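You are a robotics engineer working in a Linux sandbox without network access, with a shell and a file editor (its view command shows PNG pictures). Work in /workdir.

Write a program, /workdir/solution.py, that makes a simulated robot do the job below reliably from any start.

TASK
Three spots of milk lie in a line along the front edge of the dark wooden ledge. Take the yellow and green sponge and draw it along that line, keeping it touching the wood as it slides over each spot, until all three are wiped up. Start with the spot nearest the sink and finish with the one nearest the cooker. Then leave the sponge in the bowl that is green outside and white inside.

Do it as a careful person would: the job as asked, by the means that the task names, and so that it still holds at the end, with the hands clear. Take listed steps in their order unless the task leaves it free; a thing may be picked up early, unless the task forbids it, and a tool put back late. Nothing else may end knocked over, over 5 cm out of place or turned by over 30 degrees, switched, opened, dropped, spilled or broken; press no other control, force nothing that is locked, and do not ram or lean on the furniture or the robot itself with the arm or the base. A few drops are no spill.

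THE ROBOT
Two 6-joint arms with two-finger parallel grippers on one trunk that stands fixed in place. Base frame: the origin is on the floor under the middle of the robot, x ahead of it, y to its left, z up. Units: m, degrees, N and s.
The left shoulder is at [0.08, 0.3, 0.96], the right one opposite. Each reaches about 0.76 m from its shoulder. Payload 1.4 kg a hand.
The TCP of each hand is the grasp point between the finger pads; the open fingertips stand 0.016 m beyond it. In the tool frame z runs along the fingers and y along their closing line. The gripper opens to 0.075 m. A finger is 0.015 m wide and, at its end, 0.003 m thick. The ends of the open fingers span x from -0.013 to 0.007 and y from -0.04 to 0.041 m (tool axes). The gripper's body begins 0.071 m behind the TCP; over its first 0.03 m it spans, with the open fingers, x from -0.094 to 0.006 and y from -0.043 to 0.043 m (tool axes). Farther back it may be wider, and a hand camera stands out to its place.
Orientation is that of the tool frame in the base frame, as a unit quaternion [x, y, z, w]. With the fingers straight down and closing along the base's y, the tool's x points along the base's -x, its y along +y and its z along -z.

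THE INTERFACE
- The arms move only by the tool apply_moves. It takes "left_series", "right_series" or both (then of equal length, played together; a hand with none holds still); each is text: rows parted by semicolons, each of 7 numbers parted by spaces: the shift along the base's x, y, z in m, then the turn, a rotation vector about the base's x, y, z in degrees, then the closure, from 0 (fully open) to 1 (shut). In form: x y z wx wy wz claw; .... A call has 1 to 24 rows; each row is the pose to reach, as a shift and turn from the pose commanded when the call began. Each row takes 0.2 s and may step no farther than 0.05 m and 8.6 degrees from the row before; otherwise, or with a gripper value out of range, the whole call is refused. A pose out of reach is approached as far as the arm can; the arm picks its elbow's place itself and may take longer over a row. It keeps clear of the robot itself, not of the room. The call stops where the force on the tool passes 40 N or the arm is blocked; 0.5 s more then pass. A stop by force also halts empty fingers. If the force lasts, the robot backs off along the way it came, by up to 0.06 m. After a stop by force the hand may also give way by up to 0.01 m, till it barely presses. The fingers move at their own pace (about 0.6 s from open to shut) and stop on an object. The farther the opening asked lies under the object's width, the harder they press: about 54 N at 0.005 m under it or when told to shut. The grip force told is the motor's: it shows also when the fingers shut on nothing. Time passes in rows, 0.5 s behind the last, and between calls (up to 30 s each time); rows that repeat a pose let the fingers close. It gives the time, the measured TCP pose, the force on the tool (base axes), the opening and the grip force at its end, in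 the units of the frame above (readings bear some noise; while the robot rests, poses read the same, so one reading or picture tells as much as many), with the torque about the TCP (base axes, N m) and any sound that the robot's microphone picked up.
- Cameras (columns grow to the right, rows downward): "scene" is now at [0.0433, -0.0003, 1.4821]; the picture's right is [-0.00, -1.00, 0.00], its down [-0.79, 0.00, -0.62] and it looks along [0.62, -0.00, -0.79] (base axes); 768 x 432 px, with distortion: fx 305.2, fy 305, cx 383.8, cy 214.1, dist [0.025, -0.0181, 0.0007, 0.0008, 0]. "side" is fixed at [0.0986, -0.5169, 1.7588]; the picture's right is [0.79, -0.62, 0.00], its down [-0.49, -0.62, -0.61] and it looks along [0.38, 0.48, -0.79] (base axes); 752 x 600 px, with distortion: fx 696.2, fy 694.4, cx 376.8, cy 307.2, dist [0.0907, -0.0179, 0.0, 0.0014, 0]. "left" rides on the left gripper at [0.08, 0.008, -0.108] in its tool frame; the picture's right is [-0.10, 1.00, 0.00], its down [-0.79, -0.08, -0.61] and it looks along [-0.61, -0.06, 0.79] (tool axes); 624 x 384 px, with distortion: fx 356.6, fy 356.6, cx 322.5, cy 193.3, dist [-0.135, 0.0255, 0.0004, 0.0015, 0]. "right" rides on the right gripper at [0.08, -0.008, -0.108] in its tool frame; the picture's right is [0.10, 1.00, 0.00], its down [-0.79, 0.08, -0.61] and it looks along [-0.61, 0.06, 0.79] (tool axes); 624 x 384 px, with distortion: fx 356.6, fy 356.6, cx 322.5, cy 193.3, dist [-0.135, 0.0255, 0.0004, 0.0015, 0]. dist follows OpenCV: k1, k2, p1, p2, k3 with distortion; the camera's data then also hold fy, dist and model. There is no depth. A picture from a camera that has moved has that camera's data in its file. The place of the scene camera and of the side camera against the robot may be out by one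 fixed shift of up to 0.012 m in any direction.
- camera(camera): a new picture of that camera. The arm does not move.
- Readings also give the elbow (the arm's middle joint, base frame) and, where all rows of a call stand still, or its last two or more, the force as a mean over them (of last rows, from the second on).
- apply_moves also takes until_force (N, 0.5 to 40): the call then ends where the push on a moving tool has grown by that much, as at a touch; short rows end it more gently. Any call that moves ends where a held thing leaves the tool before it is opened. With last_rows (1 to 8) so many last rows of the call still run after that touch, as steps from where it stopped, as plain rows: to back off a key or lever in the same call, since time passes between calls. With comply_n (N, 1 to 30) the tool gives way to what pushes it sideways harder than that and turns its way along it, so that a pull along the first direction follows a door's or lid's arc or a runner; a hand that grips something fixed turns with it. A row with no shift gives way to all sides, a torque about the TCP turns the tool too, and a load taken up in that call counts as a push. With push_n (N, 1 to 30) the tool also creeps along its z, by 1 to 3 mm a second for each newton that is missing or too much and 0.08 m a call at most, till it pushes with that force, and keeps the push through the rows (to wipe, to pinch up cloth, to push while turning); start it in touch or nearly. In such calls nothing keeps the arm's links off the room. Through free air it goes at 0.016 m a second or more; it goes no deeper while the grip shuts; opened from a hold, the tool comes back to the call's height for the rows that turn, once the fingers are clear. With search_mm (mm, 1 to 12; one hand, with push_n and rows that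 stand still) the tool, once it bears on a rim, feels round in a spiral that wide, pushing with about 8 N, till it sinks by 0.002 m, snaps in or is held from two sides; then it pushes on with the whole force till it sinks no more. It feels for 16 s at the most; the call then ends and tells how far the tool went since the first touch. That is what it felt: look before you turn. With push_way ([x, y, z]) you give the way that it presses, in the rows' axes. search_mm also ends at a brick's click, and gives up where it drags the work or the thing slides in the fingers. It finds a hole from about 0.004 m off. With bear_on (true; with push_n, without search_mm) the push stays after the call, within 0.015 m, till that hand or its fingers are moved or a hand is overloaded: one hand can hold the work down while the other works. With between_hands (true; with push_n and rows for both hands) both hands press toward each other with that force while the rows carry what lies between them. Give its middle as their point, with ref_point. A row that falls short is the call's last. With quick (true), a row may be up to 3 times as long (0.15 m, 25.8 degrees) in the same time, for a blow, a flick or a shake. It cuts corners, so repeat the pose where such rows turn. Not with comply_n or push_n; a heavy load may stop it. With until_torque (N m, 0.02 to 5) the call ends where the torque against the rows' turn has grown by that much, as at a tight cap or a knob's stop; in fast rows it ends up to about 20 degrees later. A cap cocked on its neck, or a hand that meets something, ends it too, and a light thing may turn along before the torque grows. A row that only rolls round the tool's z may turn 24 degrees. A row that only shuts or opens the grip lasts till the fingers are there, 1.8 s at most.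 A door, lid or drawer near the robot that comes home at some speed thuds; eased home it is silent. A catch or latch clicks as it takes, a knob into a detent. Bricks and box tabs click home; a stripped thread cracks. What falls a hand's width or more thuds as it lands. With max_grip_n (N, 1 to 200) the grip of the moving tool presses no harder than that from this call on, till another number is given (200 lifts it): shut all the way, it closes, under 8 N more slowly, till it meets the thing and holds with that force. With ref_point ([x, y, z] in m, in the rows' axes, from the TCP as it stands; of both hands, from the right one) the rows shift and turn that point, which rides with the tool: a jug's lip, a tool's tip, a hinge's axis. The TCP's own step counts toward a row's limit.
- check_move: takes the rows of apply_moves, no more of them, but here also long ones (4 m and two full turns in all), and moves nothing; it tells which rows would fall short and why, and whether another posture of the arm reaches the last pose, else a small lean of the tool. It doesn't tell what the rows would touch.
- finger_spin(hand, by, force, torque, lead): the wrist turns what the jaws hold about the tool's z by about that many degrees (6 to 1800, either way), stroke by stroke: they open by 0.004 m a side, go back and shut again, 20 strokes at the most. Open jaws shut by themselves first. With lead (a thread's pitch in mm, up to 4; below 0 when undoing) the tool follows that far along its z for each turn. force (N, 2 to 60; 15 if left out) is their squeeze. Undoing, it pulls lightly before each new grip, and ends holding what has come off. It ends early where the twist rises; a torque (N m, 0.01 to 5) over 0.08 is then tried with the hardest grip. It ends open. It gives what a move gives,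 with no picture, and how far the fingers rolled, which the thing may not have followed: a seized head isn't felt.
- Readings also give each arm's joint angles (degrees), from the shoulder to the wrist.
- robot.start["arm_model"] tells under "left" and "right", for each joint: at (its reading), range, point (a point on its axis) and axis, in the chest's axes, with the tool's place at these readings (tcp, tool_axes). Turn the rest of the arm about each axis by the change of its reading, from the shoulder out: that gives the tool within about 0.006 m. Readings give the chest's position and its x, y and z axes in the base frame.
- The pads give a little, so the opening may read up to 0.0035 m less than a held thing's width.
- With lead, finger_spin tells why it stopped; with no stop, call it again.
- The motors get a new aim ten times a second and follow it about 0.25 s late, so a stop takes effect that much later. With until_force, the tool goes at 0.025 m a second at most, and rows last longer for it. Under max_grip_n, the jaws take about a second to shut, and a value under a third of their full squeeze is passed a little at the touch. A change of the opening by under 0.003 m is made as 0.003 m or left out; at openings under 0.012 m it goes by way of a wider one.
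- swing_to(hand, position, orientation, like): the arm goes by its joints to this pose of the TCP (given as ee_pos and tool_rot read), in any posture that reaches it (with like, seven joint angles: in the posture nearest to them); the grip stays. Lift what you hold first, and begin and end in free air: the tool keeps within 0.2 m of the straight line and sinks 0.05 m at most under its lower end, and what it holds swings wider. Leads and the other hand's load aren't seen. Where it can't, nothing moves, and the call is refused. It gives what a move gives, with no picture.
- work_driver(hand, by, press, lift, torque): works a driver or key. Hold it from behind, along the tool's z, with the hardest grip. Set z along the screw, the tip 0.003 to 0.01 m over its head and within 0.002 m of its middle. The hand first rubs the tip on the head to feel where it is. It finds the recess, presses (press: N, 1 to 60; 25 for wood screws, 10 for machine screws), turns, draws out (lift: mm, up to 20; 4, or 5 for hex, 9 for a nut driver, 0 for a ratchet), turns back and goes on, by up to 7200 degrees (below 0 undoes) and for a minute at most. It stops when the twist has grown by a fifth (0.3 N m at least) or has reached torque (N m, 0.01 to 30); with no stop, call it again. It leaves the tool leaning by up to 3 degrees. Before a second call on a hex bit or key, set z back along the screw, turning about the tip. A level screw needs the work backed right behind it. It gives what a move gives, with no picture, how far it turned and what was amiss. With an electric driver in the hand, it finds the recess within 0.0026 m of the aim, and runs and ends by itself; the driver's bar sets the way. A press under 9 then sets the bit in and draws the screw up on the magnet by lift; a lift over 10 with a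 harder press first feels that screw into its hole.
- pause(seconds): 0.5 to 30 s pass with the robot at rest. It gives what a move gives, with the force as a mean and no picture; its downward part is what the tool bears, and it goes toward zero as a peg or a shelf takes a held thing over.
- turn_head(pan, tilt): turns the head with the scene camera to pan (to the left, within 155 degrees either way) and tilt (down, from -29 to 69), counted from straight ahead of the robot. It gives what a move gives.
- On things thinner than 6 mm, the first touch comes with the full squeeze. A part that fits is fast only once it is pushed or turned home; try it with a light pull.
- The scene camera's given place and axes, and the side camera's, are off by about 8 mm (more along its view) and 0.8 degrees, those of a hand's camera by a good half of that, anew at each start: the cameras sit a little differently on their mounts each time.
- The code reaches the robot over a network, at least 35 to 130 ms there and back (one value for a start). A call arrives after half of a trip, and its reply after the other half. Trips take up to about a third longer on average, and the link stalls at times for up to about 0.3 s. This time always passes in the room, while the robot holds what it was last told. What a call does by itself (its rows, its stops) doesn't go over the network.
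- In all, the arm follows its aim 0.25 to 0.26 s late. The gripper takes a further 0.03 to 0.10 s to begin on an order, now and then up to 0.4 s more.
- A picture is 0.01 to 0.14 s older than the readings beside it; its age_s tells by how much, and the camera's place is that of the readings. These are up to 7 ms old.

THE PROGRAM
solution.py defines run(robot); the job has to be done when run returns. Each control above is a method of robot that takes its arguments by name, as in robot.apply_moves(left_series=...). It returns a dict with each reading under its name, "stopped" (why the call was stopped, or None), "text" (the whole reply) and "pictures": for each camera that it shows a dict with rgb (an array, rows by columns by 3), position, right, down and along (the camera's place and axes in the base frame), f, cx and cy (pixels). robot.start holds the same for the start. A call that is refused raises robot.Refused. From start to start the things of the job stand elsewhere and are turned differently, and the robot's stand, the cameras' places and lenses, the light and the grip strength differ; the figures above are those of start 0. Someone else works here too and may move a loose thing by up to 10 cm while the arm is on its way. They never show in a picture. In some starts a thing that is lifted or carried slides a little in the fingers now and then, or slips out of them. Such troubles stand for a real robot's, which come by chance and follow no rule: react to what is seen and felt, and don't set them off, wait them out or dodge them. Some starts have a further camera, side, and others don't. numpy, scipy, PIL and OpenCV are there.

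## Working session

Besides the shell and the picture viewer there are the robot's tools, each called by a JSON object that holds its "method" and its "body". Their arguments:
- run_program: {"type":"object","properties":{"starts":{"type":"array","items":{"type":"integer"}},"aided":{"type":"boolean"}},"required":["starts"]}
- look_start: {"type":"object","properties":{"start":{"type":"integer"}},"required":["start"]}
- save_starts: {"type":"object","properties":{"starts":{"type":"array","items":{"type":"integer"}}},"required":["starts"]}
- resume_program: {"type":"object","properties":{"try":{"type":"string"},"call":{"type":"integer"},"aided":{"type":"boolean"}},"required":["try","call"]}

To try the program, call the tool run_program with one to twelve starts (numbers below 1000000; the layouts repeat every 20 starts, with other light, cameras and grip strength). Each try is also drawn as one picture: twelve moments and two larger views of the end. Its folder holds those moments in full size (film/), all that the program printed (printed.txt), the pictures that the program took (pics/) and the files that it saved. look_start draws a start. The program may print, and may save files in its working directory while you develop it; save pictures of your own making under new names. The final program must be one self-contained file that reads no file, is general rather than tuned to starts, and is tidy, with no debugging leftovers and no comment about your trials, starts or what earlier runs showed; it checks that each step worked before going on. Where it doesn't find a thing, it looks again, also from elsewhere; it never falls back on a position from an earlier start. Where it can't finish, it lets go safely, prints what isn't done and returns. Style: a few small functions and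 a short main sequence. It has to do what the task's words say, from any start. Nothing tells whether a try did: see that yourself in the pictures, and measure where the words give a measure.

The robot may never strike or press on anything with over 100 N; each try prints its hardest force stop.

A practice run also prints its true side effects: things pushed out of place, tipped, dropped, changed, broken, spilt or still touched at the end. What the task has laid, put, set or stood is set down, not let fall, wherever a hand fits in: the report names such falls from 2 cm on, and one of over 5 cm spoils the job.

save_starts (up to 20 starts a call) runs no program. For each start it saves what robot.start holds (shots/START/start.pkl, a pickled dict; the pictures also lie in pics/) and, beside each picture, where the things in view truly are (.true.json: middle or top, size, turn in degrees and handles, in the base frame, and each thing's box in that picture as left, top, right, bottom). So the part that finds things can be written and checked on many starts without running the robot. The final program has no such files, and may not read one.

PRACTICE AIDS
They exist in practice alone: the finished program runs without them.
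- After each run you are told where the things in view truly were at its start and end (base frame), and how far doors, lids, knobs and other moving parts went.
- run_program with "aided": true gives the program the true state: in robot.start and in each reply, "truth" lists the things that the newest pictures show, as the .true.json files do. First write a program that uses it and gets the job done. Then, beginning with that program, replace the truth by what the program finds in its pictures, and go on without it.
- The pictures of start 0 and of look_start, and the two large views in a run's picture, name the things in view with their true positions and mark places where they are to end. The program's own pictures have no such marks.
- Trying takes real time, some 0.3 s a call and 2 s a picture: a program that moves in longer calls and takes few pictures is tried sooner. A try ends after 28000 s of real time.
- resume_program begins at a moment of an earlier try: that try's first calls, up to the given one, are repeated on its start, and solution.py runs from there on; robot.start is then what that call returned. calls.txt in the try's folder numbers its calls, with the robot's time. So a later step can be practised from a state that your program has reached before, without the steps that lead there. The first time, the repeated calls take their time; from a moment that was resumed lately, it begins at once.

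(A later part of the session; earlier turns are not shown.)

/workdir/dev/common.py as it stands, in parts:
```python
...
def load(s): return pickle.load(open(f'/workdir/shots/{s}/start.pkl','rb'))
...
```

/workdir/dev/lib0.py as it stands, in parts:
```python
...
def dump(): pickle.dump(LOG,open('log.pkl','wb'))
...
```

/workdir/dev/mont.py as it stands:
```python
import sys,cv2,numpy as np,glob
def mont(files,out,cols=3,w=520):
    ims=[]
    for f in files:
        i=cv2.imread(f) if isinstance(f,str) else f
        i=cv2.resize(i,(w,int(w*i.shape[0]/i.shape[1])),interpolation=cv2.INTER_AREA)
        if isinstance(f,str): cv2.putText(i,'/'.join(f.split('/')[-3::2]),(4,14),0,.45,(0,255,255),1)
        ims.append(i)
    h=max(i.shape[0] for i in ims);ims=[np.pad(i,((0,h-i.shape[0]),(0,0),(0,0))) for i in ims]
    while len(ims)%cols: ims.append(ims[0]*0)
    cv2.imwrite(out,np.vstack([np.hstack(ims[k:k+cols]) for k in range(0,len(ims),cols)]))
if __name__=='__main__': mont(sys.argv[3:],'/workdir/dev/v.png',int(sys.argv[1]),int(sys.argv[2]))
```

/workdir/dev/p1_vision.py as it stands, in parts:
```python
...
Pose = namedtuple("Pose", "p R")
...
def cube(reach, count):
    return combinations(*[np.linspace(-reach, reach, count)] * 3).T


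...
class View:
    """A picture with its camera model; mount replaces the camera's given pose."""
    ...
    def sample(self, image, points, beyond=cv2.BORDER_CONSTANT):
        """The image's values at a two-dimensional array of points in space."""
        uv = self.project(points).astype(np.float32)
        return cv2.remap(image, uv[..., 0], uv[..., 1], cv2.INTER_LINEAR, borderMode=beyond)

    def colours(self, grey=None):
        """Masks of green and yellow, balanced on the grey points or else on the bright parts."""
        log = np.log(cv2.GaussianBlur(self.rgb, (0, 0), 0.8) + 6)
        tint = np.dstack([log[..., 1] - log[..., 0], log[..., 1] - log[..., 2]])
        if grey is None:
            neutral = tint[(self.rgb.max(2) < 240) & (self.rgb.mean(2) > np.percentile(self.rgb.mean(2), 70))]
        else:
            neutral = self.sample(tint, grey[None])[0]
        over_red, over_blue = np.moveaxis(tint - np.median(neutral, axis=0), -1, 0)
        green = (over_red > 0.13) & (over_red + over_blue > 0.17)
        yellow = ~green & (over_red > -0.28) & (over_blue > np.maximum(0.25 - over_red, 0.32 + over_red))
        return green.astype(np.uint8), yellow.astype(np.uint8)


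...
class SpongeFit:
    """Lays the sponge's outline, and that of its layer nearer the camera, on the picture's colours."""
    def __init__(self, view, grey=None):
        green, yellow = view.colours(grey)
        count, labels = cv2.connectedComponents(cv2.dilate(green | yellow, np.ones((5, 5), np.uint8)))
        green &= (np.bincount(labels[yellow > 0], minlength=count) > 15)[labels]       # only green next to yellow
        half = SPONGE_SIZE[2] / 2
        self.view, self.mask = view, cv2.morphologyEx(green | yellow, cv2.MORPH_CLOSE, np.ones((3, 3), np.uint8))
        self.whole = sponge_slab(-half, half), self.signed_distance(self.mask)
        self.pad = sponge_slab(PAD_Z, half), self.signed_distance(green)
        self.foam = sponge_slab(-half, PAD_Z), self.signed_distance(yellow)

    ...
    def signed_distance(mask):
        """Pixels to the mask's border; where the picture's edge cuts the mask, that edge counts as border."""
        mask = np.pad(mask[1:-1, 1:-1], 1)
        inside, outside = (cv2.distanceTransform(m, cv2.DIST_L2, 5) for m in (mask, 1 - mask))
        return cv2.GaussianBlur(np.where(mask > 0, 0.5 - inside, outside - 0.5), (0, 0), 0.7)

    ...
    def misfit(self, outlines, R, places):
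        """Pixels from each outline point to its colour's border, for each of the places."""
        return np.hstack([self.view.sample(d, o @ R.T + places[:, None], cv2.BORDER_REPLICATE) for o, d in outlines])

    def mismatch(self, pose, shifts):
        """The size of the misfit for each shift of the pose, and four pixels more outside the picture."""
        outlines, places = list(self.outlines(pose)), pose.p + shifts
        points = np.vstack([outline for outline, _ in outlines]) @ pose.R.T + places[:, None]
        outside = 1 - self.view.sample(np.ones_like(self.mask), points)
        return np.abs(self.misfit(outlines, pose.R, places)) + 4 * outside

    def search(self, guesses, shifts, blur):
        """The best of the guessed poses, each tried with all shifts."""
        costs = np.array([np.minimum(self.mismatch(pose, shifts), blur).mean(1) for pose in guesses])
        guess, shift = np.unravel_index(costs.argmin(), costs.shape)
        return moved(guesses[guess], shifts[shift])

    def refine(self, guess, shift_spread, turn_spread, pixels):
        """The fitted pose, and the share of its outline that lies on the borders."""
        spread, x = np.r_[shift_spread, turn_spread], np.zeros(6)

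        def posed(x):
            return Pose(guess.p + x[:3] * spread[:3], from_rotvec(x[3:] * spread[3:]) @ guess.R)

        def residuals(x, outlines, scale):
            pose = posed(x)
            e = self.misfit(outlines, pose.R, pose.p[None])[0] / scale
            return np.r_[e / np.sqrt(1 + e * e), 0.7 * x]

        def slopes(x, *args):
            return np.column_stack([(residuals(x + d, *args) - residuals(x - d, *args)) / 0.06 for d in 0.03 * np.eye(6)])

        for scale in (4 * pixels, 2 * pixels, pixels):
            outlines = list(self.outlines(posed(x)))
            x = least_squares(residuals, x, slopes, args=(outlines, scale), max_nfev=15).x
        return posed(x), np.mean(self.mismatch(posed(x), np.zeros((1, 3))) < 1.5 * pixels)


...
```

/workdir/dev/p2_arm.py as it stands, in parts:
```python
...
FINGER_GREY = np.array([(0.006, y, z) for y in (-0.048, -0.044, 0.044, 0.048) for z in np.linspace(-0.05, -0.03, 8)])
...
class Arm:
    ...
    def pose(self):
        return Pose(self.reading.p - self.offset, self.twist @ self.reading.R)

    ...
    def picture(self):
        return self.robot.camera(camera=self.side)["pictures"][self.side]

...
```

```bash
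cd /workdir/dev; cat p4_job.py; cat p9_dev.py; cat build.sh
```

```text
# ---------------------------------------------------------------- the steps

SQUEEZE = 0.62           # the share of its width that the gripped sponge keeps
PRESS = 0.011            # how far the wiping arm aims below where the wood stops it
HEAD_ANGLES = ((5, 52), (-10, 56), (20, 48), (5, 60))
Scene = namedtuple("Scene", "sponge bowl spots milk view")


def survey(robot, spots):
    """Finds the things, turning the head if one is missing. The sponge is None once it is in the bowl."""
    for pan, tilt in HEAD_ANGLES:
        robot.turn_head(pan=pan, tilt=tilt)
        view = head_view(robot)
        bowl, line = find_bowl(view), find_spots(view) if spots is None else spots
        if bowl is None or line is None:
            continue
        milk = [p.mean(0) for p in find_milk(view) if flat_distance(line, p.mean(0)).min() < 0.05]
        sponge = find_sponge(view, bowl)
        if sponge or sponge_in_bowl(view, bowl):
            return Scene(sponge, bowl, line, milk, view)
    raise Setback("the sponge, the bowl or the three spots cannot be seen")


def head_view(robot):
    return View(robot.camera(camera="scene")["pictures"]["scene"])


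def approach(arm, held, scene):
    """Brings the open fingers just over the sponge, guided by the hand camera; returns the pose of the grip."""
    (grip, sponge), bowl = held, scene.bowl
    grasp, ready = hand_at(grip, sponge.p, sponge.yaw), poised(grip, sponge.p, sponge.yaw)
    arm.travel(raised(arm, ready, 0.025), bowl, LEDGE_Z + sponge_size(sponge.rest)[2] + 0.015)
    arm.sight(sponge, 0.045)
    if min(arm.room(pose, bowl) for pose in (ready, grasp)) < -0.003:
        raise Setback("the sponge is out of reach for this grip")
    for _ in range(4):
        arm.settle(ready)
        arm.sight(sponge, 0.014)
        if abs((arm.pose.p - ready.p) @ ready.R[:, 1]) < (JAW - sponge_size(sponge.rest)[1]) / 2 - 0.0025:
            break
    if rearranged(scene.view, head_view(arm.robot), sponge.p):
        raise Setback("the sponge has been moved")
    return grasp


def take(arm, held, scene):
    grasp = approach(arm, held, scene)
    arm.settle(grasp, step=0.01)
    arm.set_jaws(SQUEEZE * sponge_size(held.sponge.rest)[1])
    if not arm.gripping:
        raise Setback("the fingers did not get the sponge")
    arm.held, arm.first_force = held, arm.grip_force
    arm.move(moved(grasp, UP * 0.015))
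    arm.settle(raised(arm, grasp))


def drag(arm, held, place, yaw, scene):
    """Slides the sponge to the place under both fingertips."""
    press = approach(arm, held, scene)
    arm.set_jaws(0.055)
    arm.move(press, step=0.008)
    note("pressed", arm)
    arm.move(hand_at(held.grip, place, yaw), step=0.008)
    note("dragged", arm)
    arm.move(moved(arm.pose, UP * 0.015), step=0.015)


def withdraw(arm, bowl):
    """Opens the fingers, draws them back and parks the arm."""
    arm.held = None
    if arm.claw:
        arm.set_jaws(JAW)
    if flat_distance(arm.pose.p, arm.home.p) > 0.03:
        clear = drawn_back(arm.pose, SPONGE_SIZE[2])
        arm.move(clear, raised(arm, clear), step=0.015)
        arm.travel(arm.home, bowl, LEDGE_Z + 0.075)


def lay(arm, place, yaw, bowl):
    down = hand_at(arm.held.grip, place, yaw)
    arm.travel(raised(arm, down), bowl, LEDGE_Z + 0.015)
    try:
        arm.move(moved(down, UP * 0.01), step=0.015)
        arm.settle(down)
    finally:
        withdraw(arm, bowl)


def align(arm, view, most=0.06):
    """Sets the arm's offset right by where the head camera sees the held sponge."""
    shift = track_sponge(view, held_sponge(arm.pose, arm.held))
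    note("align", shift, "believed", held_sponge(arm.pose, arm.held).p)
    if shift is not None and np.linalg.norm(shift) < most:
        arm.offset = arm.offset - shift


def lane(arm, scene):
    """Poses that carry the sponge past the milk, as far behind it as the arm reaches."""
    for back, pitch in itertools.product((0.095, 0.08, 0.06, 0.04, 0.02, 0), (0, 5, 10)):
        places = scene.spots[[-1, 0]] + [[back, -0.04, LIFT], [back, 0.06, LIFT]]
        poses = [hand_at(arm.held.grip, p + UP * 0.0005 * pitch, bearing(-arm.inward(p)), pitch) for p in places]
        if min(arm.room(pose, scene.bowl) for pose in poses) > 0.008:
            break
    note("lane", back, pitch)
    return poses


def touch_down(arm, pose):
    """Lowers the sponge till the wood holds the hand back."""
    arm.move(pose, step=0.006)
    for _ in range(12):
        if arm.lag[2] > PRESS + 0.001:
            return
        arm.play([moved(arm.aim, UP * -0.004)] * 2)
    raise Setback("the sponge did not meet the wood")


def slide(arm, corners):
    """Draws the sponge along the wood in short stretches, each aimed to keep it pressed and on its line."""
    for count, pose in enumerate(through(corners, 0.045)):
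        arm.offset = arm.offset + UP * (arm.pose.p - pose.p)[2]
        if count % 2 == 0:
            align(arm, head_view(arm.robot), 0.03)
        arm.move(moved(pose, [-arm.lag[0], 0, -PRESS]), step=0.01)
        note("stroke", arm, pose.p)


def wipe(arm, scene):
    """Draws the held sponge over the three spots in one stroke, from the sink to the cooker."""
    costs, yaws = wipe_costs(arm, arm.held.grip, scene.spots, scene.bowl)
    yaw = yaws[costs[:, 0].argmin()]
    corners = [hand_at(arm.held.grip, place, yaw) for place in stroke(scene.spots, yaw)]
    behind = lane(arm, scene)
    arm.travel(behind[0], scene.bowl, LEDGE_Z + 0.015)
    arm.move(behind[1], moved(corners[0], UP * LIFT))
    arm.settle(moved(corners[0], UP * 0.015))
    align(arm, head_view(arm.robot))
    touch_down(arm, corners[0])
    note("depth", arm, yaw)
    slide(arm, corners)
    arm.move(moved(arm.pose, UP * 0.01), raised(arm, arm.pose), step=0.015)


def serve(arm, bowl):
    """Sets the held sponge down in the bowl, once the bowl is seen to be right under it."""
    for _ in range(3):
        costs, ways = bowl_costs(arm, arm.held.grip, bowl)
        if not np.isfinite(costs).any() or not arm.firm:
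            break
        over, down = in_bowl(arm.held.grip, bowl, *ways[costs[:, 0].argmin()])
        arm.travel(over, bowl, LEDGE_Z + 0.015)
        arm.settle(over)
        view = head_view(arm.robot)
        before, bowl = bowl, find_bowl(view)
        note("bowl over", bowl, before, ways[costs[:, 0].argmin()], costs.min())
        if bowl is None:
            break
        if flat_distance(bowl, before) < 0.015:
            if arm.firm:
                align(arm, view)
            arm.settle(moved(over, bowl - before))
            arm.move(moved(down, bowl - before), step=0.008)
            note("down", arm)
            return withdraw(arm, bowl)
    raise Setback("the bowl cannot be served with this grip")


def wiping_costs(arm, scene):
    return wipe_costs(arm, pinches(scene.sponge), scene.spots, scene.bowl)[0].min(0)


def serving_costs(arm, scene):
    return bowl_costs(arm, pinches(scene.sponge), scene.bowl)[0].min(0)


def fetch(arm, other, scene, use_cost):
    """Takes the sponge with a grip fit for its use and returns True, or else moves it to a handier place."""
    cost, held = grasps(arm, pinches(scene.sponge), scene, use_cost)[0]
    offers = handover_places(arm, use_cost, scene, scene.sponge.p)
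    relays = handover_places(other, np.full(len(use_cost), offers[2].min(initial=np.inf) + 0.7), scene, scene.sponge.p)
    carry = best_transfer((arm, other), pinches(scene.sponge), scene, offers)
    slide = best_transfer((arm, other), presses(scene.sponge), scene, [np.concatenate(both) for both in zip(offers, relays)])
    note("fetch", arm.side, cost, held, "\n[        carry", carry, "\n[        slide", slide)
    if cost < min(carry[0], slide[0] + 0.4) + 0.7:
        take(arm, held, scene)
        return True
    if carry[0] < slide[0] + 0.4:
        _, giver, held, place, yaw = carry
        take(giver, held, scene)
        lay(giver, place, yaw, scene.bowl)
    elif np.isfinite(slide[0]):
        drag(*slide[1:], scene)
    else:
        raise Setback("neither arm can get at the sponge")
    return False


def hand_over(giver, taker, scene):
    """Lays the sponge where the other arm can best take it for the bowl."""
    bowl = find_bowl(head_view(giver.robot))
    scene = scene._replace(milk=[], bowl=scene.bowl if bowl is None or flat_distance(bowl, scene.bowl) > 0.12 else bowl)
    offers = handover_places(taker, serving_costs(taker, scene), scene, giver.pose.p)
    cost, place, yaw = best_handover(giver, giver.held.grip, offers, scene.bowl)
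    note("hand over", cost, place, yaw)
    if not np.isfinite(cost):
        place, yaw = scene.spots[-1], 0
    lay(giver, place, yaw, scene.bowl)


def clear_hands(arms, scene):
    """Lays down what is still held and parks both arms, so that the head camera sees the whole ledge."""
    for arm in arms:
        if arm.held:
            lay(arm, arm.held.sponge.p, arm.held.sponge.yaw, scene.bowl)
        withdraw(arm, scene and scene.bowl)


def run(robot):
    arms = left, right = Arm(robot, "left"), Arm(robot, "right")
    scene, strokes = None, 0
    for rounds_left in reversed(range(16)):
        try:
            clear_hands(arms, scene)
            scene = survey(robot, scene and scene.spots)
            note("scene", scene)
            if scene.sponge is None or not rounds_left:
                break
            if strokes == 0 or scene.milk and strokes < 3:
                if fetch(left, right, scene, wiping_costs(left, scene)):
                    wipe(left, scene)
                    strokes += 1
                    hand_over(left, right, scene)
            elif fetch(right, left, scene, serving_costs(right, scene)):
                serve(right, scene.bowl)
        except (Setback, robot.Refused) as setback:
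            print("Setback:", setback)
            note("Setback:", setback)
    if not scene or scene.milk or not strokes:
        print("Not done: the milk is not all wiped up.")
    if not scene or scene.sponge:
        print("Not done: the sponge is not in the bowl.")


# ---------------------------------------------------------------- development only
import pickle, traceback
np.set_printoptions(precision=4, suppress=True, linewidth=220)
LOG, CLOCK, LINES = [], [0.0], []


def log(*a):
    LINES.append(' '.join(map(str, a)))


def fmt(v):
    if isinstance(v, Arm):
        r, d = v.reply, v.side
        return (f"{d} pose={v.pose.p} ang={tool_angles(v.pose.R).round(1)} lag={((v.reading.p - v.aim.p) * 1000).round(1)} "
                f"F={r[d + '_contact_force']} w={r[d + '_gripper_width']} gf={r[d + '_gripper_force']}")
    if isinstance(v, Held):
        return f"Held(ang={tool_angles(v.grip.R).round(0)} p={v.grip.p} yaw={v.sponge.yaw:.0f} rest={v.sponge.rest})"
    if isinstance(v, Scene):
        return f"sponge={v.sponge} bowl={v.bowl} spots={v.spots[:, :2].round(3).tolist()} milk={len(v.milk)}"
    if isinstance(v, tuple):
        return "(" + ", ".join(a.side if isinstance(a, Arm) else fmt(a) for a in v) + ")"
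    return f"{v:.3f}" if isinstance(v, float) else str(v)


def note(*values):
    log(f"[{CLOCK[0]:6.1f}]", *map(fmt, values))


class Spy:
    def __init__(self, robot):
        self.robot, self.start, self.Refused, self.n = robot, robot.start, robot.Refused, 0

    def __getattr__(self, name):
        def call(**kw):
            r = getattr(self.robot, name)(**kw)
            self.n += 1
            CLOCK[0] = r.get("clock", CLOCK[0])
            if name == "camera":
                LOG.append((self.n, kw["camera"], r))
                line = ""
                for t in r.get("truth") or []:
                    if t["name"] == "sponge":
                        c = np.array(t["corners"])[:, :2]
                        e = sorted([c[1] - c[0], c[2] - c[1]], key=lambda v: -np.linalg.norm(v))[0]
                        line += f" sponge {t['centre']} yaw {(bearing(e) + 90) % 180 - 90:.0f} top {t['top_z']}"
                    if t["name"] == "cereal bowl":
                        line += f" bowl {t['centre']}"
                log(f"         #{self.n} pic {len(LOG) - 1} {kw['camera']}{line}")
            elif name == "apply_moves":
                d = next(k for k in kw if k.endswith("_series"))[:-7]
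                extra = [l for l in r["text"].split("\n") if l and not l.startswith(("left", "right", "chest", "head", "clock"))]
                log(f"         #{self.n} {d[0]} rows={kw[d + '_series'].count(';') + 1} t={r['clock']:.1f} p={r[d + '_ee_pos']} "
                      f"ang={tool_angles(Rotation.from_quat(r[d + '_tool_rot']).as_matrix()).round(1)} F={r[d + '_contact_force']} "
                      f"w={r[d + '_gripper_width']} gf={r[d + '_gripper_force']} {r['stopped'] or ''} {extra or ''}")
            return r
        return call


def _wrap():
    sight = Arm.sight

    def spy_sight(self, *a, **k):
        before = self.offset
        try:
            return sight(self, *a, **k)
        finally:
            note("sight", "offset", (self.offset * 1000).round(1), "twist", rotvec(self.twist).round(1), "share", SHARE[0], self)
    Arm.sight = spy_sight
    refine = SpongeFit.refine

    def spy_refine(self, *a, **k):
        out = refine(self, *a, **k)
        SHARE[0] = float(out[1])
        return out
    SpongeFit.refine = spy_refine


SHARE = [0.0]
_wrap()
_run = run


def run(robot):
    try:
        _run(Spy(robot))
    except Exception:
        print(traceback.format_exc())
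    finally:
        open("log.txt", "w").write("\n".join(LINES) + "\n")
        pickle.dump([robot.start] + LOG, open("log.pkl", "wb"))


SABOTAGE = True
_approach, _play, _count, _trouble = approach, Arm.play, [0, 0], [None]
_run2 = run


def run(robot):
    if SABOTAGE:
        rng = np.random.default_rng(int(robot.start["pictures"]["scene"]["rgb"].sum()))
        _trouble[0] = ("roll", 1) if rng.random() < 0.5 else ("slip", rng.integers(2, 42))
        note("SABOTAGE plan", _trouble[0])
    _run2(robot)


def approach(arm, held, scene):
    grasp = _approach(arm, held, scene)
    _count[0] += abs(tool_angles(held.grip.R)[0]) < 5
    if _trouble[0] == ("roll", _count[0]):
        _trouble[0] = None
        note("SABOTAGE roll")
        side = grasp.R[:, 1] * 0.008
        arm.settle(moved(arm.pose, side))
        return moved(grasp, side)
    return grasp


def spy_play(self, poses, *a):
    if self.held:
        _count[1] += 1
        if _trouble[0] == ("slip", _count[1]):
            note("SABOTAGE slip", self)
            held, claw, self.held, self.claw = self.held, self.claw, None, 0.0
            _play(self, poses[:max(1, len(poses) // 2)])
            self.held, self.claw, poses = held, claw, poses[len(poses) // 2:]
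    return _play(self, poses, *a)


Arm.play = spy_play
#!/bin/bash
cd /workdir/dev
cat p1_vision.py p2_arm.py p3_plan.py p4_job.py p9_dev.py > ../solution.py
python -m py_compile ../solution.py && wc -l ../solution.py
```

```bash
cd /workdir/dev; cat t27.py; echo ------; cat t28.py; echo ------; cat t30.py; echo -----; cat brief.sh; echo ----; cat t21.py; ls /workdir; ls /workdir/runs 2>/dev/null | tail -30
```

```text
# collect hand pictures with their sight guesses
import sys,types,pickle,glob
exec(open('p1_vision.py').read()+open('p2_arm.py').read()+open('p3_plan.py').read())
from multiprocessing import Pool
def one(d):
    L=pickle.load(open(d+'/log.pkl','rb'));start=L.pop(0);out=[]
    robot=types.SimpleNamespace(start=start);A={k:Arm(robot,k) for k in ('left','right')};nominal={}
    for k,a in A.items():
        g=View(start['pictures'][k]).pose;h=a.reading;nominal[k]=Pose(h.R.T@(g.p-h.p),h.R.T@g.R)
    for i,(n,cam,r) in enumerate(L):
        t=[t for t in r.get('truth') or [] if t['name']=='sponge']
        if cam=='scene' or not t: continue
        p=r['pictures'][cam];t=t[0];c=np.array(t['corners'])[:,:2];e=sorted([c[1]-c[0],c[2]-c[1]],key=lambda v:-np.linalg.norm(v))[0]
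        g=View(p).pose;R=g.R@nominal[cam].R.T;hand=Pose(g.p-R@nominal[cam].p,R);v=View(p,A[cam].mount);fit=SpongeFit(v,FINGER_GREY);best=None
        for rest in ((0,180) if t['top_z']<.96 else (90,-90)):
            lying=sponge_pose(Sponge(on_ledge(t['centre']),bearing(e),rest));guess=Pose(hand.R.T@(lying.p-hand.p),hand.R.T@lying.R)
            try: seen,share=fit.refine(fit.search([guess],cube(.045,19),15),[0.02]*3,[4]*3,1.5)
            except ValueError: seen,share=guess,0
            if best is None or share>best[0]: best=share,tuple(seen),tuple(guess),rest
            if share>.8: break
        out.append(dict(name=f'{d[8:]}:{i}',pic=p,mount=tuple(A[cam].mount),share=best[0],seen=best[1],guess=best[2],rest=best[3]))
    return out
R=[o for x in Pool(2).map(one,sorted(glob.glob('../runs/00[789]_*')+glob.glob('../runs/014_*'))) for o in x]
pickle.dump(R,open('hand.pkl','wb'));print(len(R),np.percentile([r['share'] for r in R],[0,2,5,10,25,50]))
print([(r['name'],r['rest'],round(r['share'],2)) for r in R if r['share']<.7])
------
# show collected hand pictures with masks and a fresh fit: names...
import sys,pickle
exec(open('p1_vision.py').read()+open('p2_arm.py').read())
from mont import mont
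R={r['name']:r for r in pickle.load(open('hand.pkl','rb'))};ims=[]
for name in sys.argv[1:]:
    name,*gain=name.split('*');r=R[name];p=dict(r['pic'])
    if gain: p['rgb']=np.clip(p['rgb']*float(gain[0]),0,255).astype(np.uint8)
    v=View(p,Pose(*r['mount']));fit=SpongeFit(v,FINGER_GREY);im=p['rgb'][...,::-1].copy()
    for m,c in zip(v.colours(FINGER_GREY),((255,128,0),(255,0,255))):
        cs,_=cv2.findContours(m,cv2.RETR_LIST,cv2.CHAIN_APPROX_NONE);cv2.drawContours(im,cs,-1,c,1)
    try: seen,share=fit.refine(fit.search([Pose(*r['guess'])],cube(.045,19),15),[0.02]*3,[4]*3,1.5)
    except ValueError: seen,share=Pose(*r['guess']),0
    for o,_ in fit.outlines(seen):
        for u in v.project(o@seen.R.T+seen.p): cv2.circle(im,tuple(np.round(u).astype(int)),1,(0,0,255),-1)
    im=im[:250,130:530].copy();cv2.putText(im,f'{name} {share:.2f}',(4,244),0,.5,(0,255,255),1);ims.append(im)
mont(ims,'v.png',3,440)
------
# head fit on logged pictures: RUN:idx,..
import sys,pickle
exec(open('p1_vision.py').read())
from mont import mont
ims=[]
for arg in sys.argv[1:]:
  run,idx=arg.split(':');L=pickle.load(open(f'../runs/{run}/log.pkl','rb'))[1:]
  for i in map(int,idx.split(',')):
    r=L[i][2];p=r['pictures']['scene'];view=View(p);t=[t for t in r['truth'] if t['name']=='sponge'][0];u=view.project(np.array(t['centre'])).astype(int)
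    fit, grid = SpongeFit(view), table_grid(LEDGE_Z + 0.025);G,Y=view.colours()
    green, yellow = (view.sample(mask, grid) > 0 for mask in (G,Y))
    K=4;im=cv2.resize(p['rgb'][u[1]-35:u[1]+35,u[0]-50:u[0]+50,::-1],None,fx=K,fy=K,interpolation=cv2.INTER_NEAREST)
    for m,c in ((G,(255,128,0)),(Y,(255,0,255))):
        cs,_=cv2.findContours(cv2.resize(m[u[1]-35:u[1]+35,u[0]-50:u[0]+50],None,fx=K,fy=K,interpolation=cv2.INTER_NEAREST),cv2.RETR_LIST,cv2.CHAIN_APPROX_NONE);cv2.drawContours(im,cs,-1,c,1)
    for blob in blobs(view.sample(fit.mask, grid)):
        if flat_distance(grid[blob].mean(0),t['centre'])<.06: print(i,blob.sum(),(blob&yellow).sum(),(blob&green).sum())
    s=find_sponge(view,find_bowl(view));print(s)
    if s:
        pose=sponge_pose(s)
        for o,_ in fit.outlines(pose):
            for q in view.project(o@pose.R.T+pose.p): cv2.circle(im,tuple(np.round((q-u+[50.5,35.5])*K).astype(int)),1,(0,0,255),-1)
    ims.append(im)
mont(ims,'v.png',3,400)
-----
#!/bin/bash
# brief.sh RUNDIR... : notes and stops only
for d in "$@"; do echo "=== $d"; f=$d/log.txt; [ -f $f ] || f=$d/printed.txt; grep -E '^\[|Setback|Traceback|Error|stopped|File|Not done|not done' $f | grep -v ' sight ' | cut -c1-${W:-230}; done
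----
# shares of the head fit for the right and the wrong rest, over saved starts and logged pictures
import sys,pickle,glob
exec(open('p1_vision.py').read())
from common import load,truth
from multiprocessing import Pool
def one(a):
    name,p,t=a
    view=View(p);fit,grid=SpongeFit(view),table_grid(LEDGE_Z+.025)
    green, yellow = (view.sample(mask, grid) > 0 for mask in view.colours())
    out=[]
    for blob in blobs(view.sample(fit.mask, grid)):
        place, green_share = on_ledge(grid[blob].mean(0)), green[blob].mean()
        if not 600 < blob.sum() < 5000 or (blob & yellow).sum() < 40 or (blob & green).sum() < 40: continue
        row=[]
        for rest in (0 if green_share > 0.4 else 180, 90):
            guesses = [sponge_pose(Sponge(place, yaw, rest)) for yaw in range(0, 360 if rest == 90 else 180, 10)]
            g=fit.search(guesses, flat_shifts(0.016, 9), 4)
            for px,dz in ((1,1e-4),(1.5,1e-4)):
                pose, share = fit.refine(g, [0.02, 0.02, dz], [0.1, 0.1, 15], px);row.append(share)
        out.append((name,flat_distance(place,t['centre'])<.05,t['top_z']>.96,round(green_share,2),np.round(row,2)))
    return out
jobs=[(str(s),load(s)['pictures']['scene'],truth(s)['sponge']) for s in list(range(20))+list(range(100,180))]
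for d in glob.glob('../runs/00[79]_*'):
    for i,(n,cam,r) in enumerate(pickle.load(open(d+'/log.pkl','rb'))[1:]):
        t=[t for t in r.get('truth') or [] if t['name']=='sponge']
        if cam=='scene' and t and t[0]['top_z']>.965 and t[0]['centre'][2]<.946: jobs.append((d[-11:]+':%d'%i,r['pictures']['scene'],t[0]))
R=[o for x in Pool(2).map(one,jobs) for o in x]
flat=np.array([r[4] for r in R if r[1] and not r[2]])
print('flat n',len(flat),'min',flat.min(0),'p5',np.percentile(flat,5,axis=0),'median',np.median(flat,0),'max',flat.max(0),'least margin',(flat[:,0]-flat[:,2]).min(),(flat[:,1]-flat[:,3]).min(),'green',min(r[3] for r in R if r[1] and not r[2]))
for r in R:
    if not r[1] or r[2]: print(r)
__pycache__
dev
pics
runs
shots
solution.py
start0
008_start30
008_start32
008_start35
008_start36
008_start38
008_start44
009_start42
009_start45
009_start46
009_start48
009_start49
009_start50
009_start52
009_start54
009_start56
009_start58
009_start59
009_start60
014_start61
014_start62
014_start63
014_start64
014_start65
014_start66
014_start67
014_start68
014_start69
014_start70
014_start71
014_start78
```

```bash
cd /workdir/dev; cp p1_vision.py old/p1_v4.py; cp p2_arm.py old/p2_v4.py; cp p3_plan.py old/p3_v4.py; cp p4_job.py old/p4_v4.py
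python - <<'E'
s=open('p1_vision.py').read()
s=s.replace('''        log = np.log(cv2.GaussianBlur(self.rgb, (0, 0), 0.8) + 6)
        tint = np.dstack([log[..., 1] - log[..., 0], log[..., 1] - log[..., 2]])
        if grey is None:
            neutral = tint[(self.rgb.max(2) < 240) & (self.rgb.mean(2) > np.percentile(self.rgb.mean(2), 70))]
        else:
            neutral = self.sample(tint, grey[None])[0]
''','''        smooth = cv2.GaussianBlur(self.rgb, (0, 0), 0.8)
        log = np.log(smooth + 6)
        tint = np.dstack([log[..., 1] - log[..., 0], log[..., 1] - log[..., 2]])
        if grey is None:
            neutral = tint[(self.rgb.max(2) < 240) & (self.rgb.mean(2) > np.percentile(self.rgb.mean(2), 70))]
            washed_out = False
        else:
            neutral = self.sample(tint, grey[None])[0]
            washed_out = (smooth[..., :2].min(2) > 235) & (tint[..., 1] > 0.06)
''')
s=s.replace('''        yellow = ~green & (over_red > -0.28) & (over_blue > np.maximum(0.25 - over_red, 0.32 + over_red))
        return green.astype(np.uint8), yellow.astype(np.uint8)''','''        yellow = (over_red > -0.28) & (over_blue > np.maximum(0.25 - over_red, 0.32 + over_red))
        return (green & np.logical_not(washed_out)).astype(np.uint8), (yellow & ~green | washed_out).astype(np.uint8)''')
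s=s.replace('''        green &= (np.bincount(labels[yellow > 0], minlength=count) > 15)[labels]       # only green next to yellow
''','''        may_be_pad = np.bincount(labels[yellow > 0], minlength=count) > 15
        may_be_pad[labels[0]] = True             # its foam may lie beyond the picture's top
        green &= may_be_pad[labels]
''')
s=s.replace('''        inside, outside = (cv2.distanceTransform(m, cv2.DIST_L2, 5) for m in (mask, 1 - mask))
''','''        inside, outside = (np.minimum(cv2.distanceTransform(m, cv2.DIST_L2, 5), 500) for m in (mask, 1 - mask))
''')
s=s.replace('''        """The size of the misfit for each shift of the pose, and four pixels more outside the picture."""
        outlines, places = list(self.outlines(pose)), pose.p + shifts
        points = np.vstack([outline for outline, _ in outlines]) @ pose.R.T + places[:, None]
        outside = 1 - self.view.sample(np.ones_like(self.mask), points)
        return np.abs(self.misfit(outlines, pose.R, places)) + 4 * outside
''','''        """For each shift of the pose: the misfit's size, four pixels more outside the picture, and what is inside."""
        outlines, places = list(self.outlines(pose)), pose.p + shifts
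        points = np.vstack([outline for outline, _ in outlines]) @ pose.R.T + places[:, None]
        inside = self.view.sample(np.ones_like(self.mask), points)
        return np.abs(self.misfit(outlines, pose.R, places)) + 4 * (1 - inside), inside
''')
s=s.replace("np.minimum(self.mismatch(pose, shifts), blur)","np.minimum(self.mismatch(pose, shifts)[0], blur)")
s=s.replace('''        return posed(x), np.mean(self.mismatch(posed(x), np.zeros((1, 3))) < 1.5 * pixels)
''','''        errors, inside = self.mismatch(posed(x), np.zeros((1, 3)))
        return posed(x), np.mean(errors < 1.5 * pixels) / max(inside.mean(), 0.6)
''')
s=s.replace("the share of its outline that lies on the borders","the share of its outline in the picture that lies on the borders")
open('p1_vision.py','w').write(s)
E
cat > t31.py <<'E'
# refit all collected hand pictures, at several gains
import sys,pickle
exec(open('p1_vision.py').read()+open('p2_arm.py').read())
from multiprocessing import Pool
R=pickle.load(open('hand.pkl','rb'))
def one(a):
    r,gain=a;p=dict(r['pic']);p['rgb']=np.clip(p['rgb']*gain,0,255).astype(np.uint8)
    v=View(p,Pose(*r['mount']));fit=SpongeFit(v,FINGER_GREY)
    seen,share=fit.refine(fit.search([Pose(*r['guess'])],cube(.045,19),15),[0.02]*3,[4]*3,1.5)
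    return r['name'],r['share'],share,(seen.p-r['seen'][0])*1000
for gain in map(float,sys.argv[1:]):
    O=Pool(2).map(one,[(r,gain) for r in R])
    print('gain',gain,np.percentile([o[2] for o in O],[0,2,5,10,25,50]).round(2),'dy',np.percentile([abs(o[3][1]) for o in O],[50,90,99]).round(1))
    print([(o[0],round(float(o[1]),2),round(float(o[2]),2),o[3].round(0).tolist()) for o in O if o[2]<.65 or np.abs(o[3]).max()>5][:25])
E
time python t31.py 1 1.3
```

```text
gain 1.0 [0.4  0.6  0.67 0.88 0.96 0.99] dy [0.  0.  0.5]
[('007_start4:26', 0.61, 0.61, [0.0, 0.0, 0.0]), ('007_start4:28', 0.62, 0.62, [0.0, 0.0, 0.0]), ('007_start4:30', 0.62, 0.62, [0.0, 0.0, 0.0]), ('007_start4:32', 0.6, 0.6, [0.0, 0.0, 0.0]), ('007_start4:34', 0.59, 0.59, [0.0, 0.0, 0.0]), ('007_start4:36', 0.59, 0.59, [0.0, 0.0, 0.0]), ('007_start4:38', 0.61, 0.61, [0.0, 0.0, 0.0]), ('007_start4:40', 0.61, 0.61, [0.0, 0.0, 0.0]), ('007_start4:42', 0.63, 0.63, [0.0, 0.0, 0.0]), ('007_start4:44', 0.61, 0.61, [0.0, 0.0, 0.0]), ('009_start45:15', 0.6, 0.6, [-0.0, 0.0, -0.0]), ('014_start61:1', 0.09, 0.4, [50.0, -38.0, 59.0]), ('014_start65:17', 0.61, 0.61, [0.0, 0.0, 0.0]), ('014_start67:21', 0.39, 0.45, [0.0, 0.0, 0.0]), ('014_start78:5', 0.26, 0.49, [-18.0, -5.0, -10.0]), ('014_start78:16', 0.31, 0.53, [10.0, -4.0, -58.0])]
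gain 1.3 [0.4  0.61 0.71 0.88 0.96 0.98] dy [0.  0.2 8.3]
[('007_start4:26', 0.61, 0.61, [-0.0, 0.0, 1.0]), ('007_start4:28', 0.62, 0.63, [-0.0, 0.0, 0.0]), ('007_start4:30', 0.62, 0.61, [-0.0, 1.0, 1.0]), ('007_start4:32', 0.6, 0.61, [0.0, -0.0, -1.0]), ('007_start4:34', 0.59, 0.59, [-0.0, -0.0, -0.0]), ('007_start4:36', 0.59, 0.63, [-0.0, 1.0, 1.0]), ('007_start4:38', 0.61, 0.62, [-0.0, -0.0, 0.0]), ('007_start4:40', 0.61, 0.61, [-0.0, 0.0, 1.0]), ('007_start4:44', 0.61, 0.6, [-0.0, 0.0, 0.0]), ('014_start61:1', 0.09, 0.4, [50.0, -38.0, 59.0]), ('014_start65:17', 0.61, 0.59, [-0.0, 1.0, 2.0]), ('014_start67:21', 0.39, 0.59, [-3.0, -3.0, -8.0]), ('014_start67:23', 0.59, 0.76, [0.0, -8.0, -10.0]), ('014_start78:5', 0.26, 0.61, [32.0, -4.0, -91.0]), ('014_start78:7', 0.91, 0.72, [-2.0, -4.0, 29.0]), ('014_start78:8', 0.85, 0.71, [1.0, -9.0, 23.0]), ('014_start78:15', 0.91, 0.66, [-1.0, -9.0, 31.0]), ('014_start78:16', 0.31, 0.59, [-22.0, -16.0, -9.0])]
real	1m22.929s
user	2m26.702s
sys	0m14.308s
```

```bash
cd /workdir/dev; python t28.py 014_start61:1 014_start67:21 014_start78:5 014_start78:16 '014_start78:7*1.3' 014_start78:7 014_start65:17 009_start45:15 014_start63:5
```

```text
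(no output)
```

View /workdir/dev/v.png

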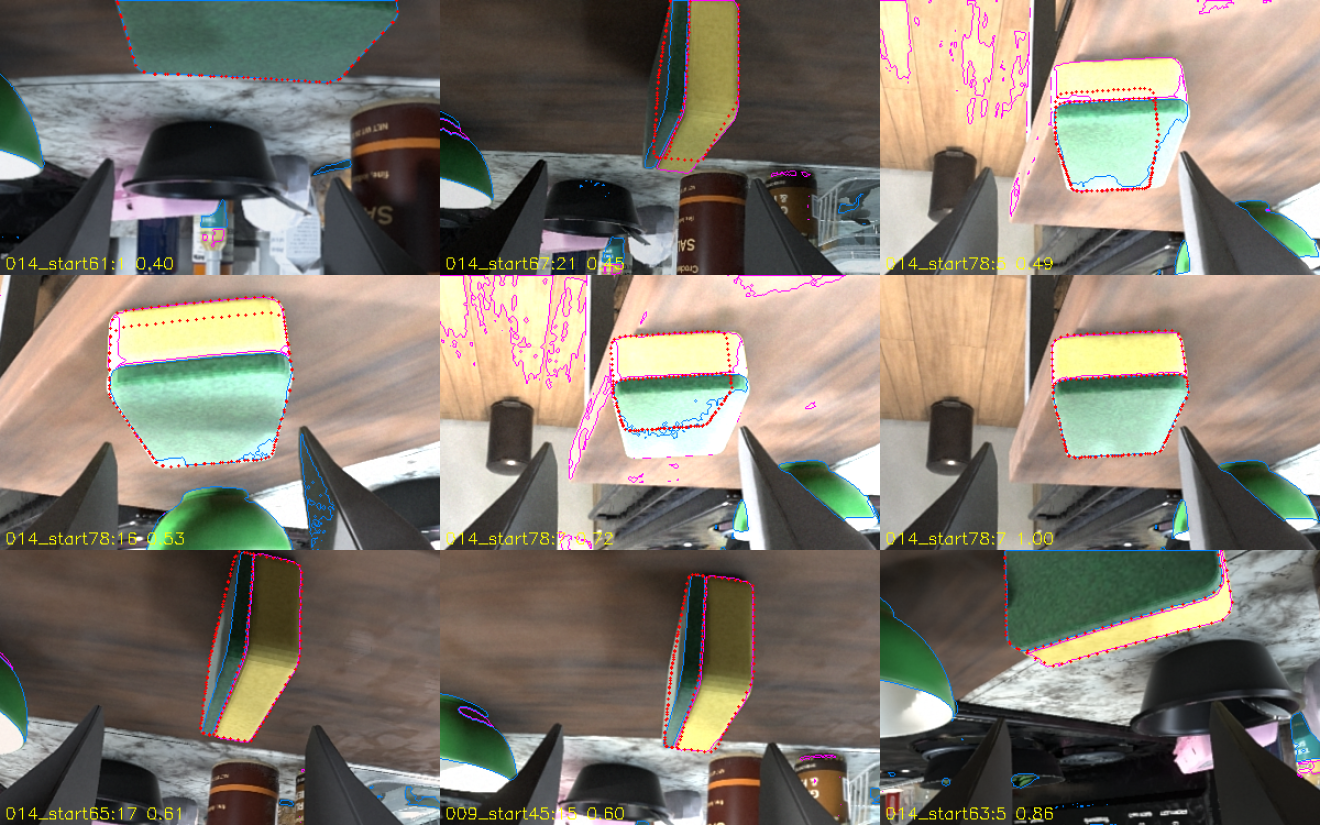

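```bash
cd /workdir/dev; python - <<'E'
import pickle,numpy as np
R=pickle.load(open('hand.pkl','rb'))
from scipy.spatial.transform import Rotation
for r in R:
    if r['name'] in('014_start78:5','014_start78:16','014_start61:1','014_start67:21','014_start67:23') : print(r['name'],r['rest'],r['guess'][0],r['seen'][0])
    if r['name'] in('014_start78:5','014_start78:16') and r['rest']==180:
        r['guess']=(r['guess'][0],r['guess'][1]@np.diag([1,-1,-1]));r['rest']=0
pickle.dump(R,open('hand.pkl','wb'))
for r in R:
    if r['name']=='014_start78:5':
        im=r['pic']['rgb']
        for v in range(60,180,10): print(v,[tuple(int(c) for c in im[v,u]) for u in (280,300,340,380,395,405)])
E
python t28.py 014_start78:5 014_start78:16 '014_start78:7*1.3' '014_start78:8*1.3' '014_start78:15*1.3' '014_start78:16*1.15'
```

```text
014_start61:1 180 [0.0403003  0.01789028 0.05597765] [-0.00337308  0.0453486   0.01733582]
014_start67:21 -90 [-0.00113071  0.00623278  0.11262536] [-0.00129625  0.02457191  0.12875342]
014_start67:23 -90 [0.00367343 0.021924   0.10917669] [-0.00077831  0.0453312   0.12344697]
014_start78:5 180 [-0.00020057  0.02277788  0.08861698] [-0.04015336  0.01423756  0.15378763]
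014_start78:16 180 [0.01904034 0.00862465 0.04838925] [-0.00589146  0.0044849   0.10838591]
60 [(70, 66, 57), (254, 253, 176), (255, 255, 170), (253, 253, 175), (255, 255, 191), (180, 165, 139)]
70 [(71, 63, 51), (252, 253, 194), (255, 254, 190), (253, 254, 186), (251, 253, 200), (255, 255, 238)]
80 [(237, 208, 192), (255, 254, 195), (255, 255, 193), (255, 255, 208), (255, 254, 203), (255, 254, 248)]
90 [(245, 208, 187), (255, 255, 243), (253, 255, 220), (125, 152, 106), (88, 128, 95), (246, 255, 246)]
100 [(255, 224, 198), (91, 165, 125), (75, 149, 110), (109, 202, 151), (122, 214, 166), (136, 232, 178)]
110 [(252, 223, 198), (188, 253, 220), (180, 253, 219), (198, 255, 223), (218, 255, 254), (216, 254, 254)]
120 [(255, 235, 211), (175, 232, 192), (179, 242, 204), (206, 255, 232), (222, 253, 251), (255, 255, 255)]
130 [(219, 176, 151), (189, 251, 207), (190, 253, 213), (214, 255, 245), (236, 252, 253), (251, 210, 186)]
140 [(209, 173, 150), (196, 248, 213), (197, 255, 221), (223, 255, 255), (241, 252, 253), (121, 120, 119)]
150 [(189, 159, 142), (207, 254, 229), (194, 251, 218), (228, 252, 252), (231, 212, 199), (240, 244, 249)]
160 [(187, 161, 146), (220, 255, 245), (224, 254, 250), (239, 255, 255), (247, 208, 184), (230, 234, 241)]
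170 [(189, 167, 153), (255, 255, 251), (244, 253, 251), (255, 254, 242), (238, 195, 169), (234, 240, 245)]
```

View /workdir/dev/v.png

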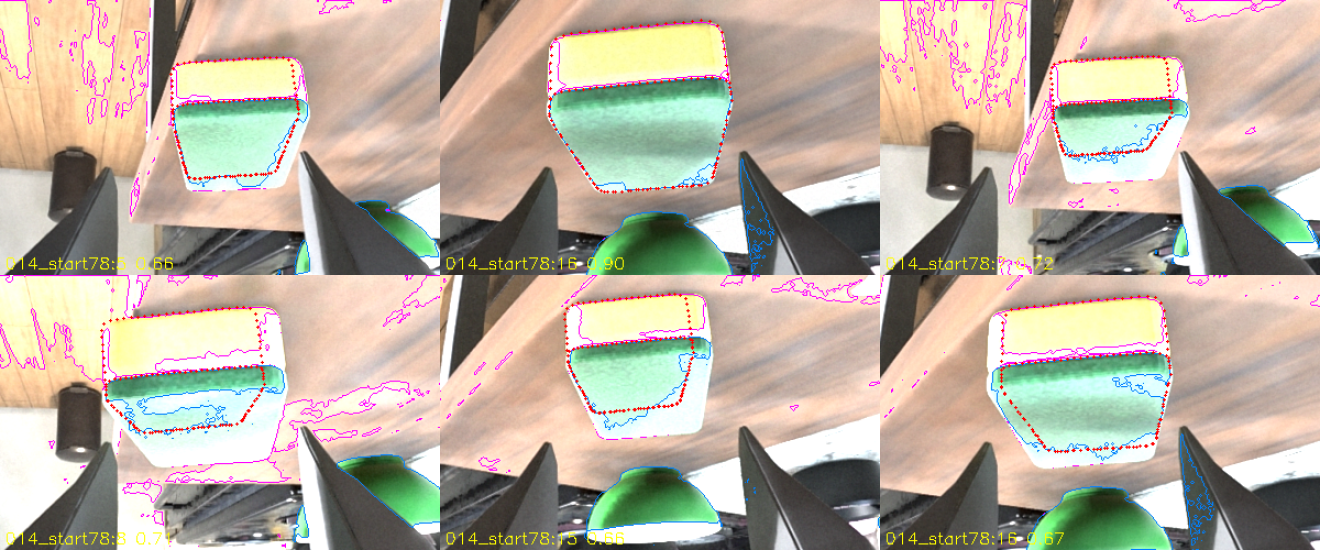

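```bash
cd /workdir/dev; python - <<'E'
import pickle,numpy as np,glob
for run in ('014_start78','014_start63','014_start61'):
    L=pickle.load(open(f'../runs/{run}/log.pkl','rb'))[1:]
    for i,(n,cam,r) in enumerate(L):
        if cam!='scene':
            p=r['pictures'][cam];im=p['rgb']
            print(run,i,cam,r['clock'],np.round(r[cam+'_ee_pos'],3),'mean %.0f med %.0f clipped %.3f'%(im.mean(),np.median(im),(im[...,1]>245).mean()),p.get('age_s'))
print(p.keys())
E
```

```text
Traceback (most recent call last):
  File "<stdin>", line 7, in <module>
KeyError: 'clock'
```

```bash
cd /workdir/dev; python - <<'E'
import pickle,numpy as np,glob
for run in ('014_start78','014_start63'):
    L=pickle.load(open(f'../runs/{run}/log.pkl','rb'))[1:]
    for i,(n,cam,r) in enumerate(L):
        if cam!='scene':
            p=r['pictures'][cam];im=p['rgb']
            print(run,i,n,cam,np.round(p['position'],3),np.round(p['along'],2),'mean %.0f med %.0f clipped %.3f'%(im.mean(),np.median(im),(im[...,1]>245).mean()),p.get('age_s'))
print(p.keys())
E
```

```text
014_start78 1 8 right [ 0.362 -0.199  1.051] [ 0.88  0.26 -0.39] mean 100 med 91 clipped 0.024 0.018
014_start78 2 12 right [ 0.413 -0.185  1.02 ] [ 0.87  0.28 -0.41] mean 80 med 71 clipped 0.000 0.018
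014_start78 5 24 left [0.399 0.058 1.031] [ 0.26 -0.93 -0.24] mean 161 med 171 clipped 0.120 0.022
014_start78 7 30 left [0.397 0.064 1.021] [ 0.27 -0.95 -0.17] mean 133 med 137 clipped 0.074 0.026
014_start78 8 33 left [0.434 0.032 0.994] [ 0.22 -0.97 -0.13] mean 148 med 155 clipped 0.098 0.014
014_start78 11 47 right [ 0.345 -0.188  1.058] [ 0.9   0.31 -0.29] mean 86 med 71 clipped 0.000 0.026
014_start78 12 50 right [ 0.361 -0.17   1.018] [ 0.95  0.27 -0.17] mean 89 med 71 clipped 0.002 0.022
014_start78 15 62 left [0.366 0.033 1.031] [ 0.67 -0.72 -0.18] mean 140 med 145 clipped 0.121 0.013
014_start78 16 64 left [0.389 0.013 1.004] [ 0.66 -0.72 -0.19] mean 152 med 161 clipped 0.141 0.026
014_start63 1 8 left [0.496 0.206 1.035] [-0.03 -0.97 -0.26] mean 88 med 78 clipped 0.000 0.037
014_start63 2 12 left [0.541 0.187 1.002] [-0.06 -0.97 -0.24] mean 92 med 82 clipped 0.008 0.032
014_start63 5 29 left [0.426 0.126 1.046] [ 0.65 -0.75 -0.11] mean 86 med 59 clipped 0.060 0.023
014_start63 7 35 left [0.409 0.121 1.047] [ 0.67 -0.73 -0.13] mean 81 med 56 clipped 0.039 0.043
014_start63 9 41 left [0.411 0.123 1.047] [ 0.66 -0.74 -0.12] mean 84 med 58 clipped 0.052 0.047
014_start63 11 47 left [0.408 0.125 1.047] [ 0.67 -0.73 -0.14] mean 87 med 62 clipped 0.071 0.044
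014_start63 12 50 left [0.461 0.112 1.016] [ 0.64 -0.76 -0.12] mean 77 med 56 clipped 0.034 0.026
014_start63 15 62 left [0.474 0.218 1.055] [ 0.14 -0.97 -0.22] mean 80 med 72 clipped 0.009 0.047
014_start63 16 66 left [0.478 0.188 1.014] [ 0.23 -0.96 -0.16] mean 81 med 71 clipped 0.011 0.043
014_start63 26 118 right [ 0.236 -0.03   1.092] [ 0.81  0.35 -0.48] mean 99 med 82 clipped 0.024 0.014
014_start63 27 123 right [ 0.281 -0.008  1.038] [ 0.81  0.39 -0.44] mean 85 med 73 clipped 0.003 0.04
dict_keys(['position', 'right', 'down', 'along', 'f', 'cx', 'cy', 'fy', 'dist', 'model', 'age_s', 'rgb'])
```

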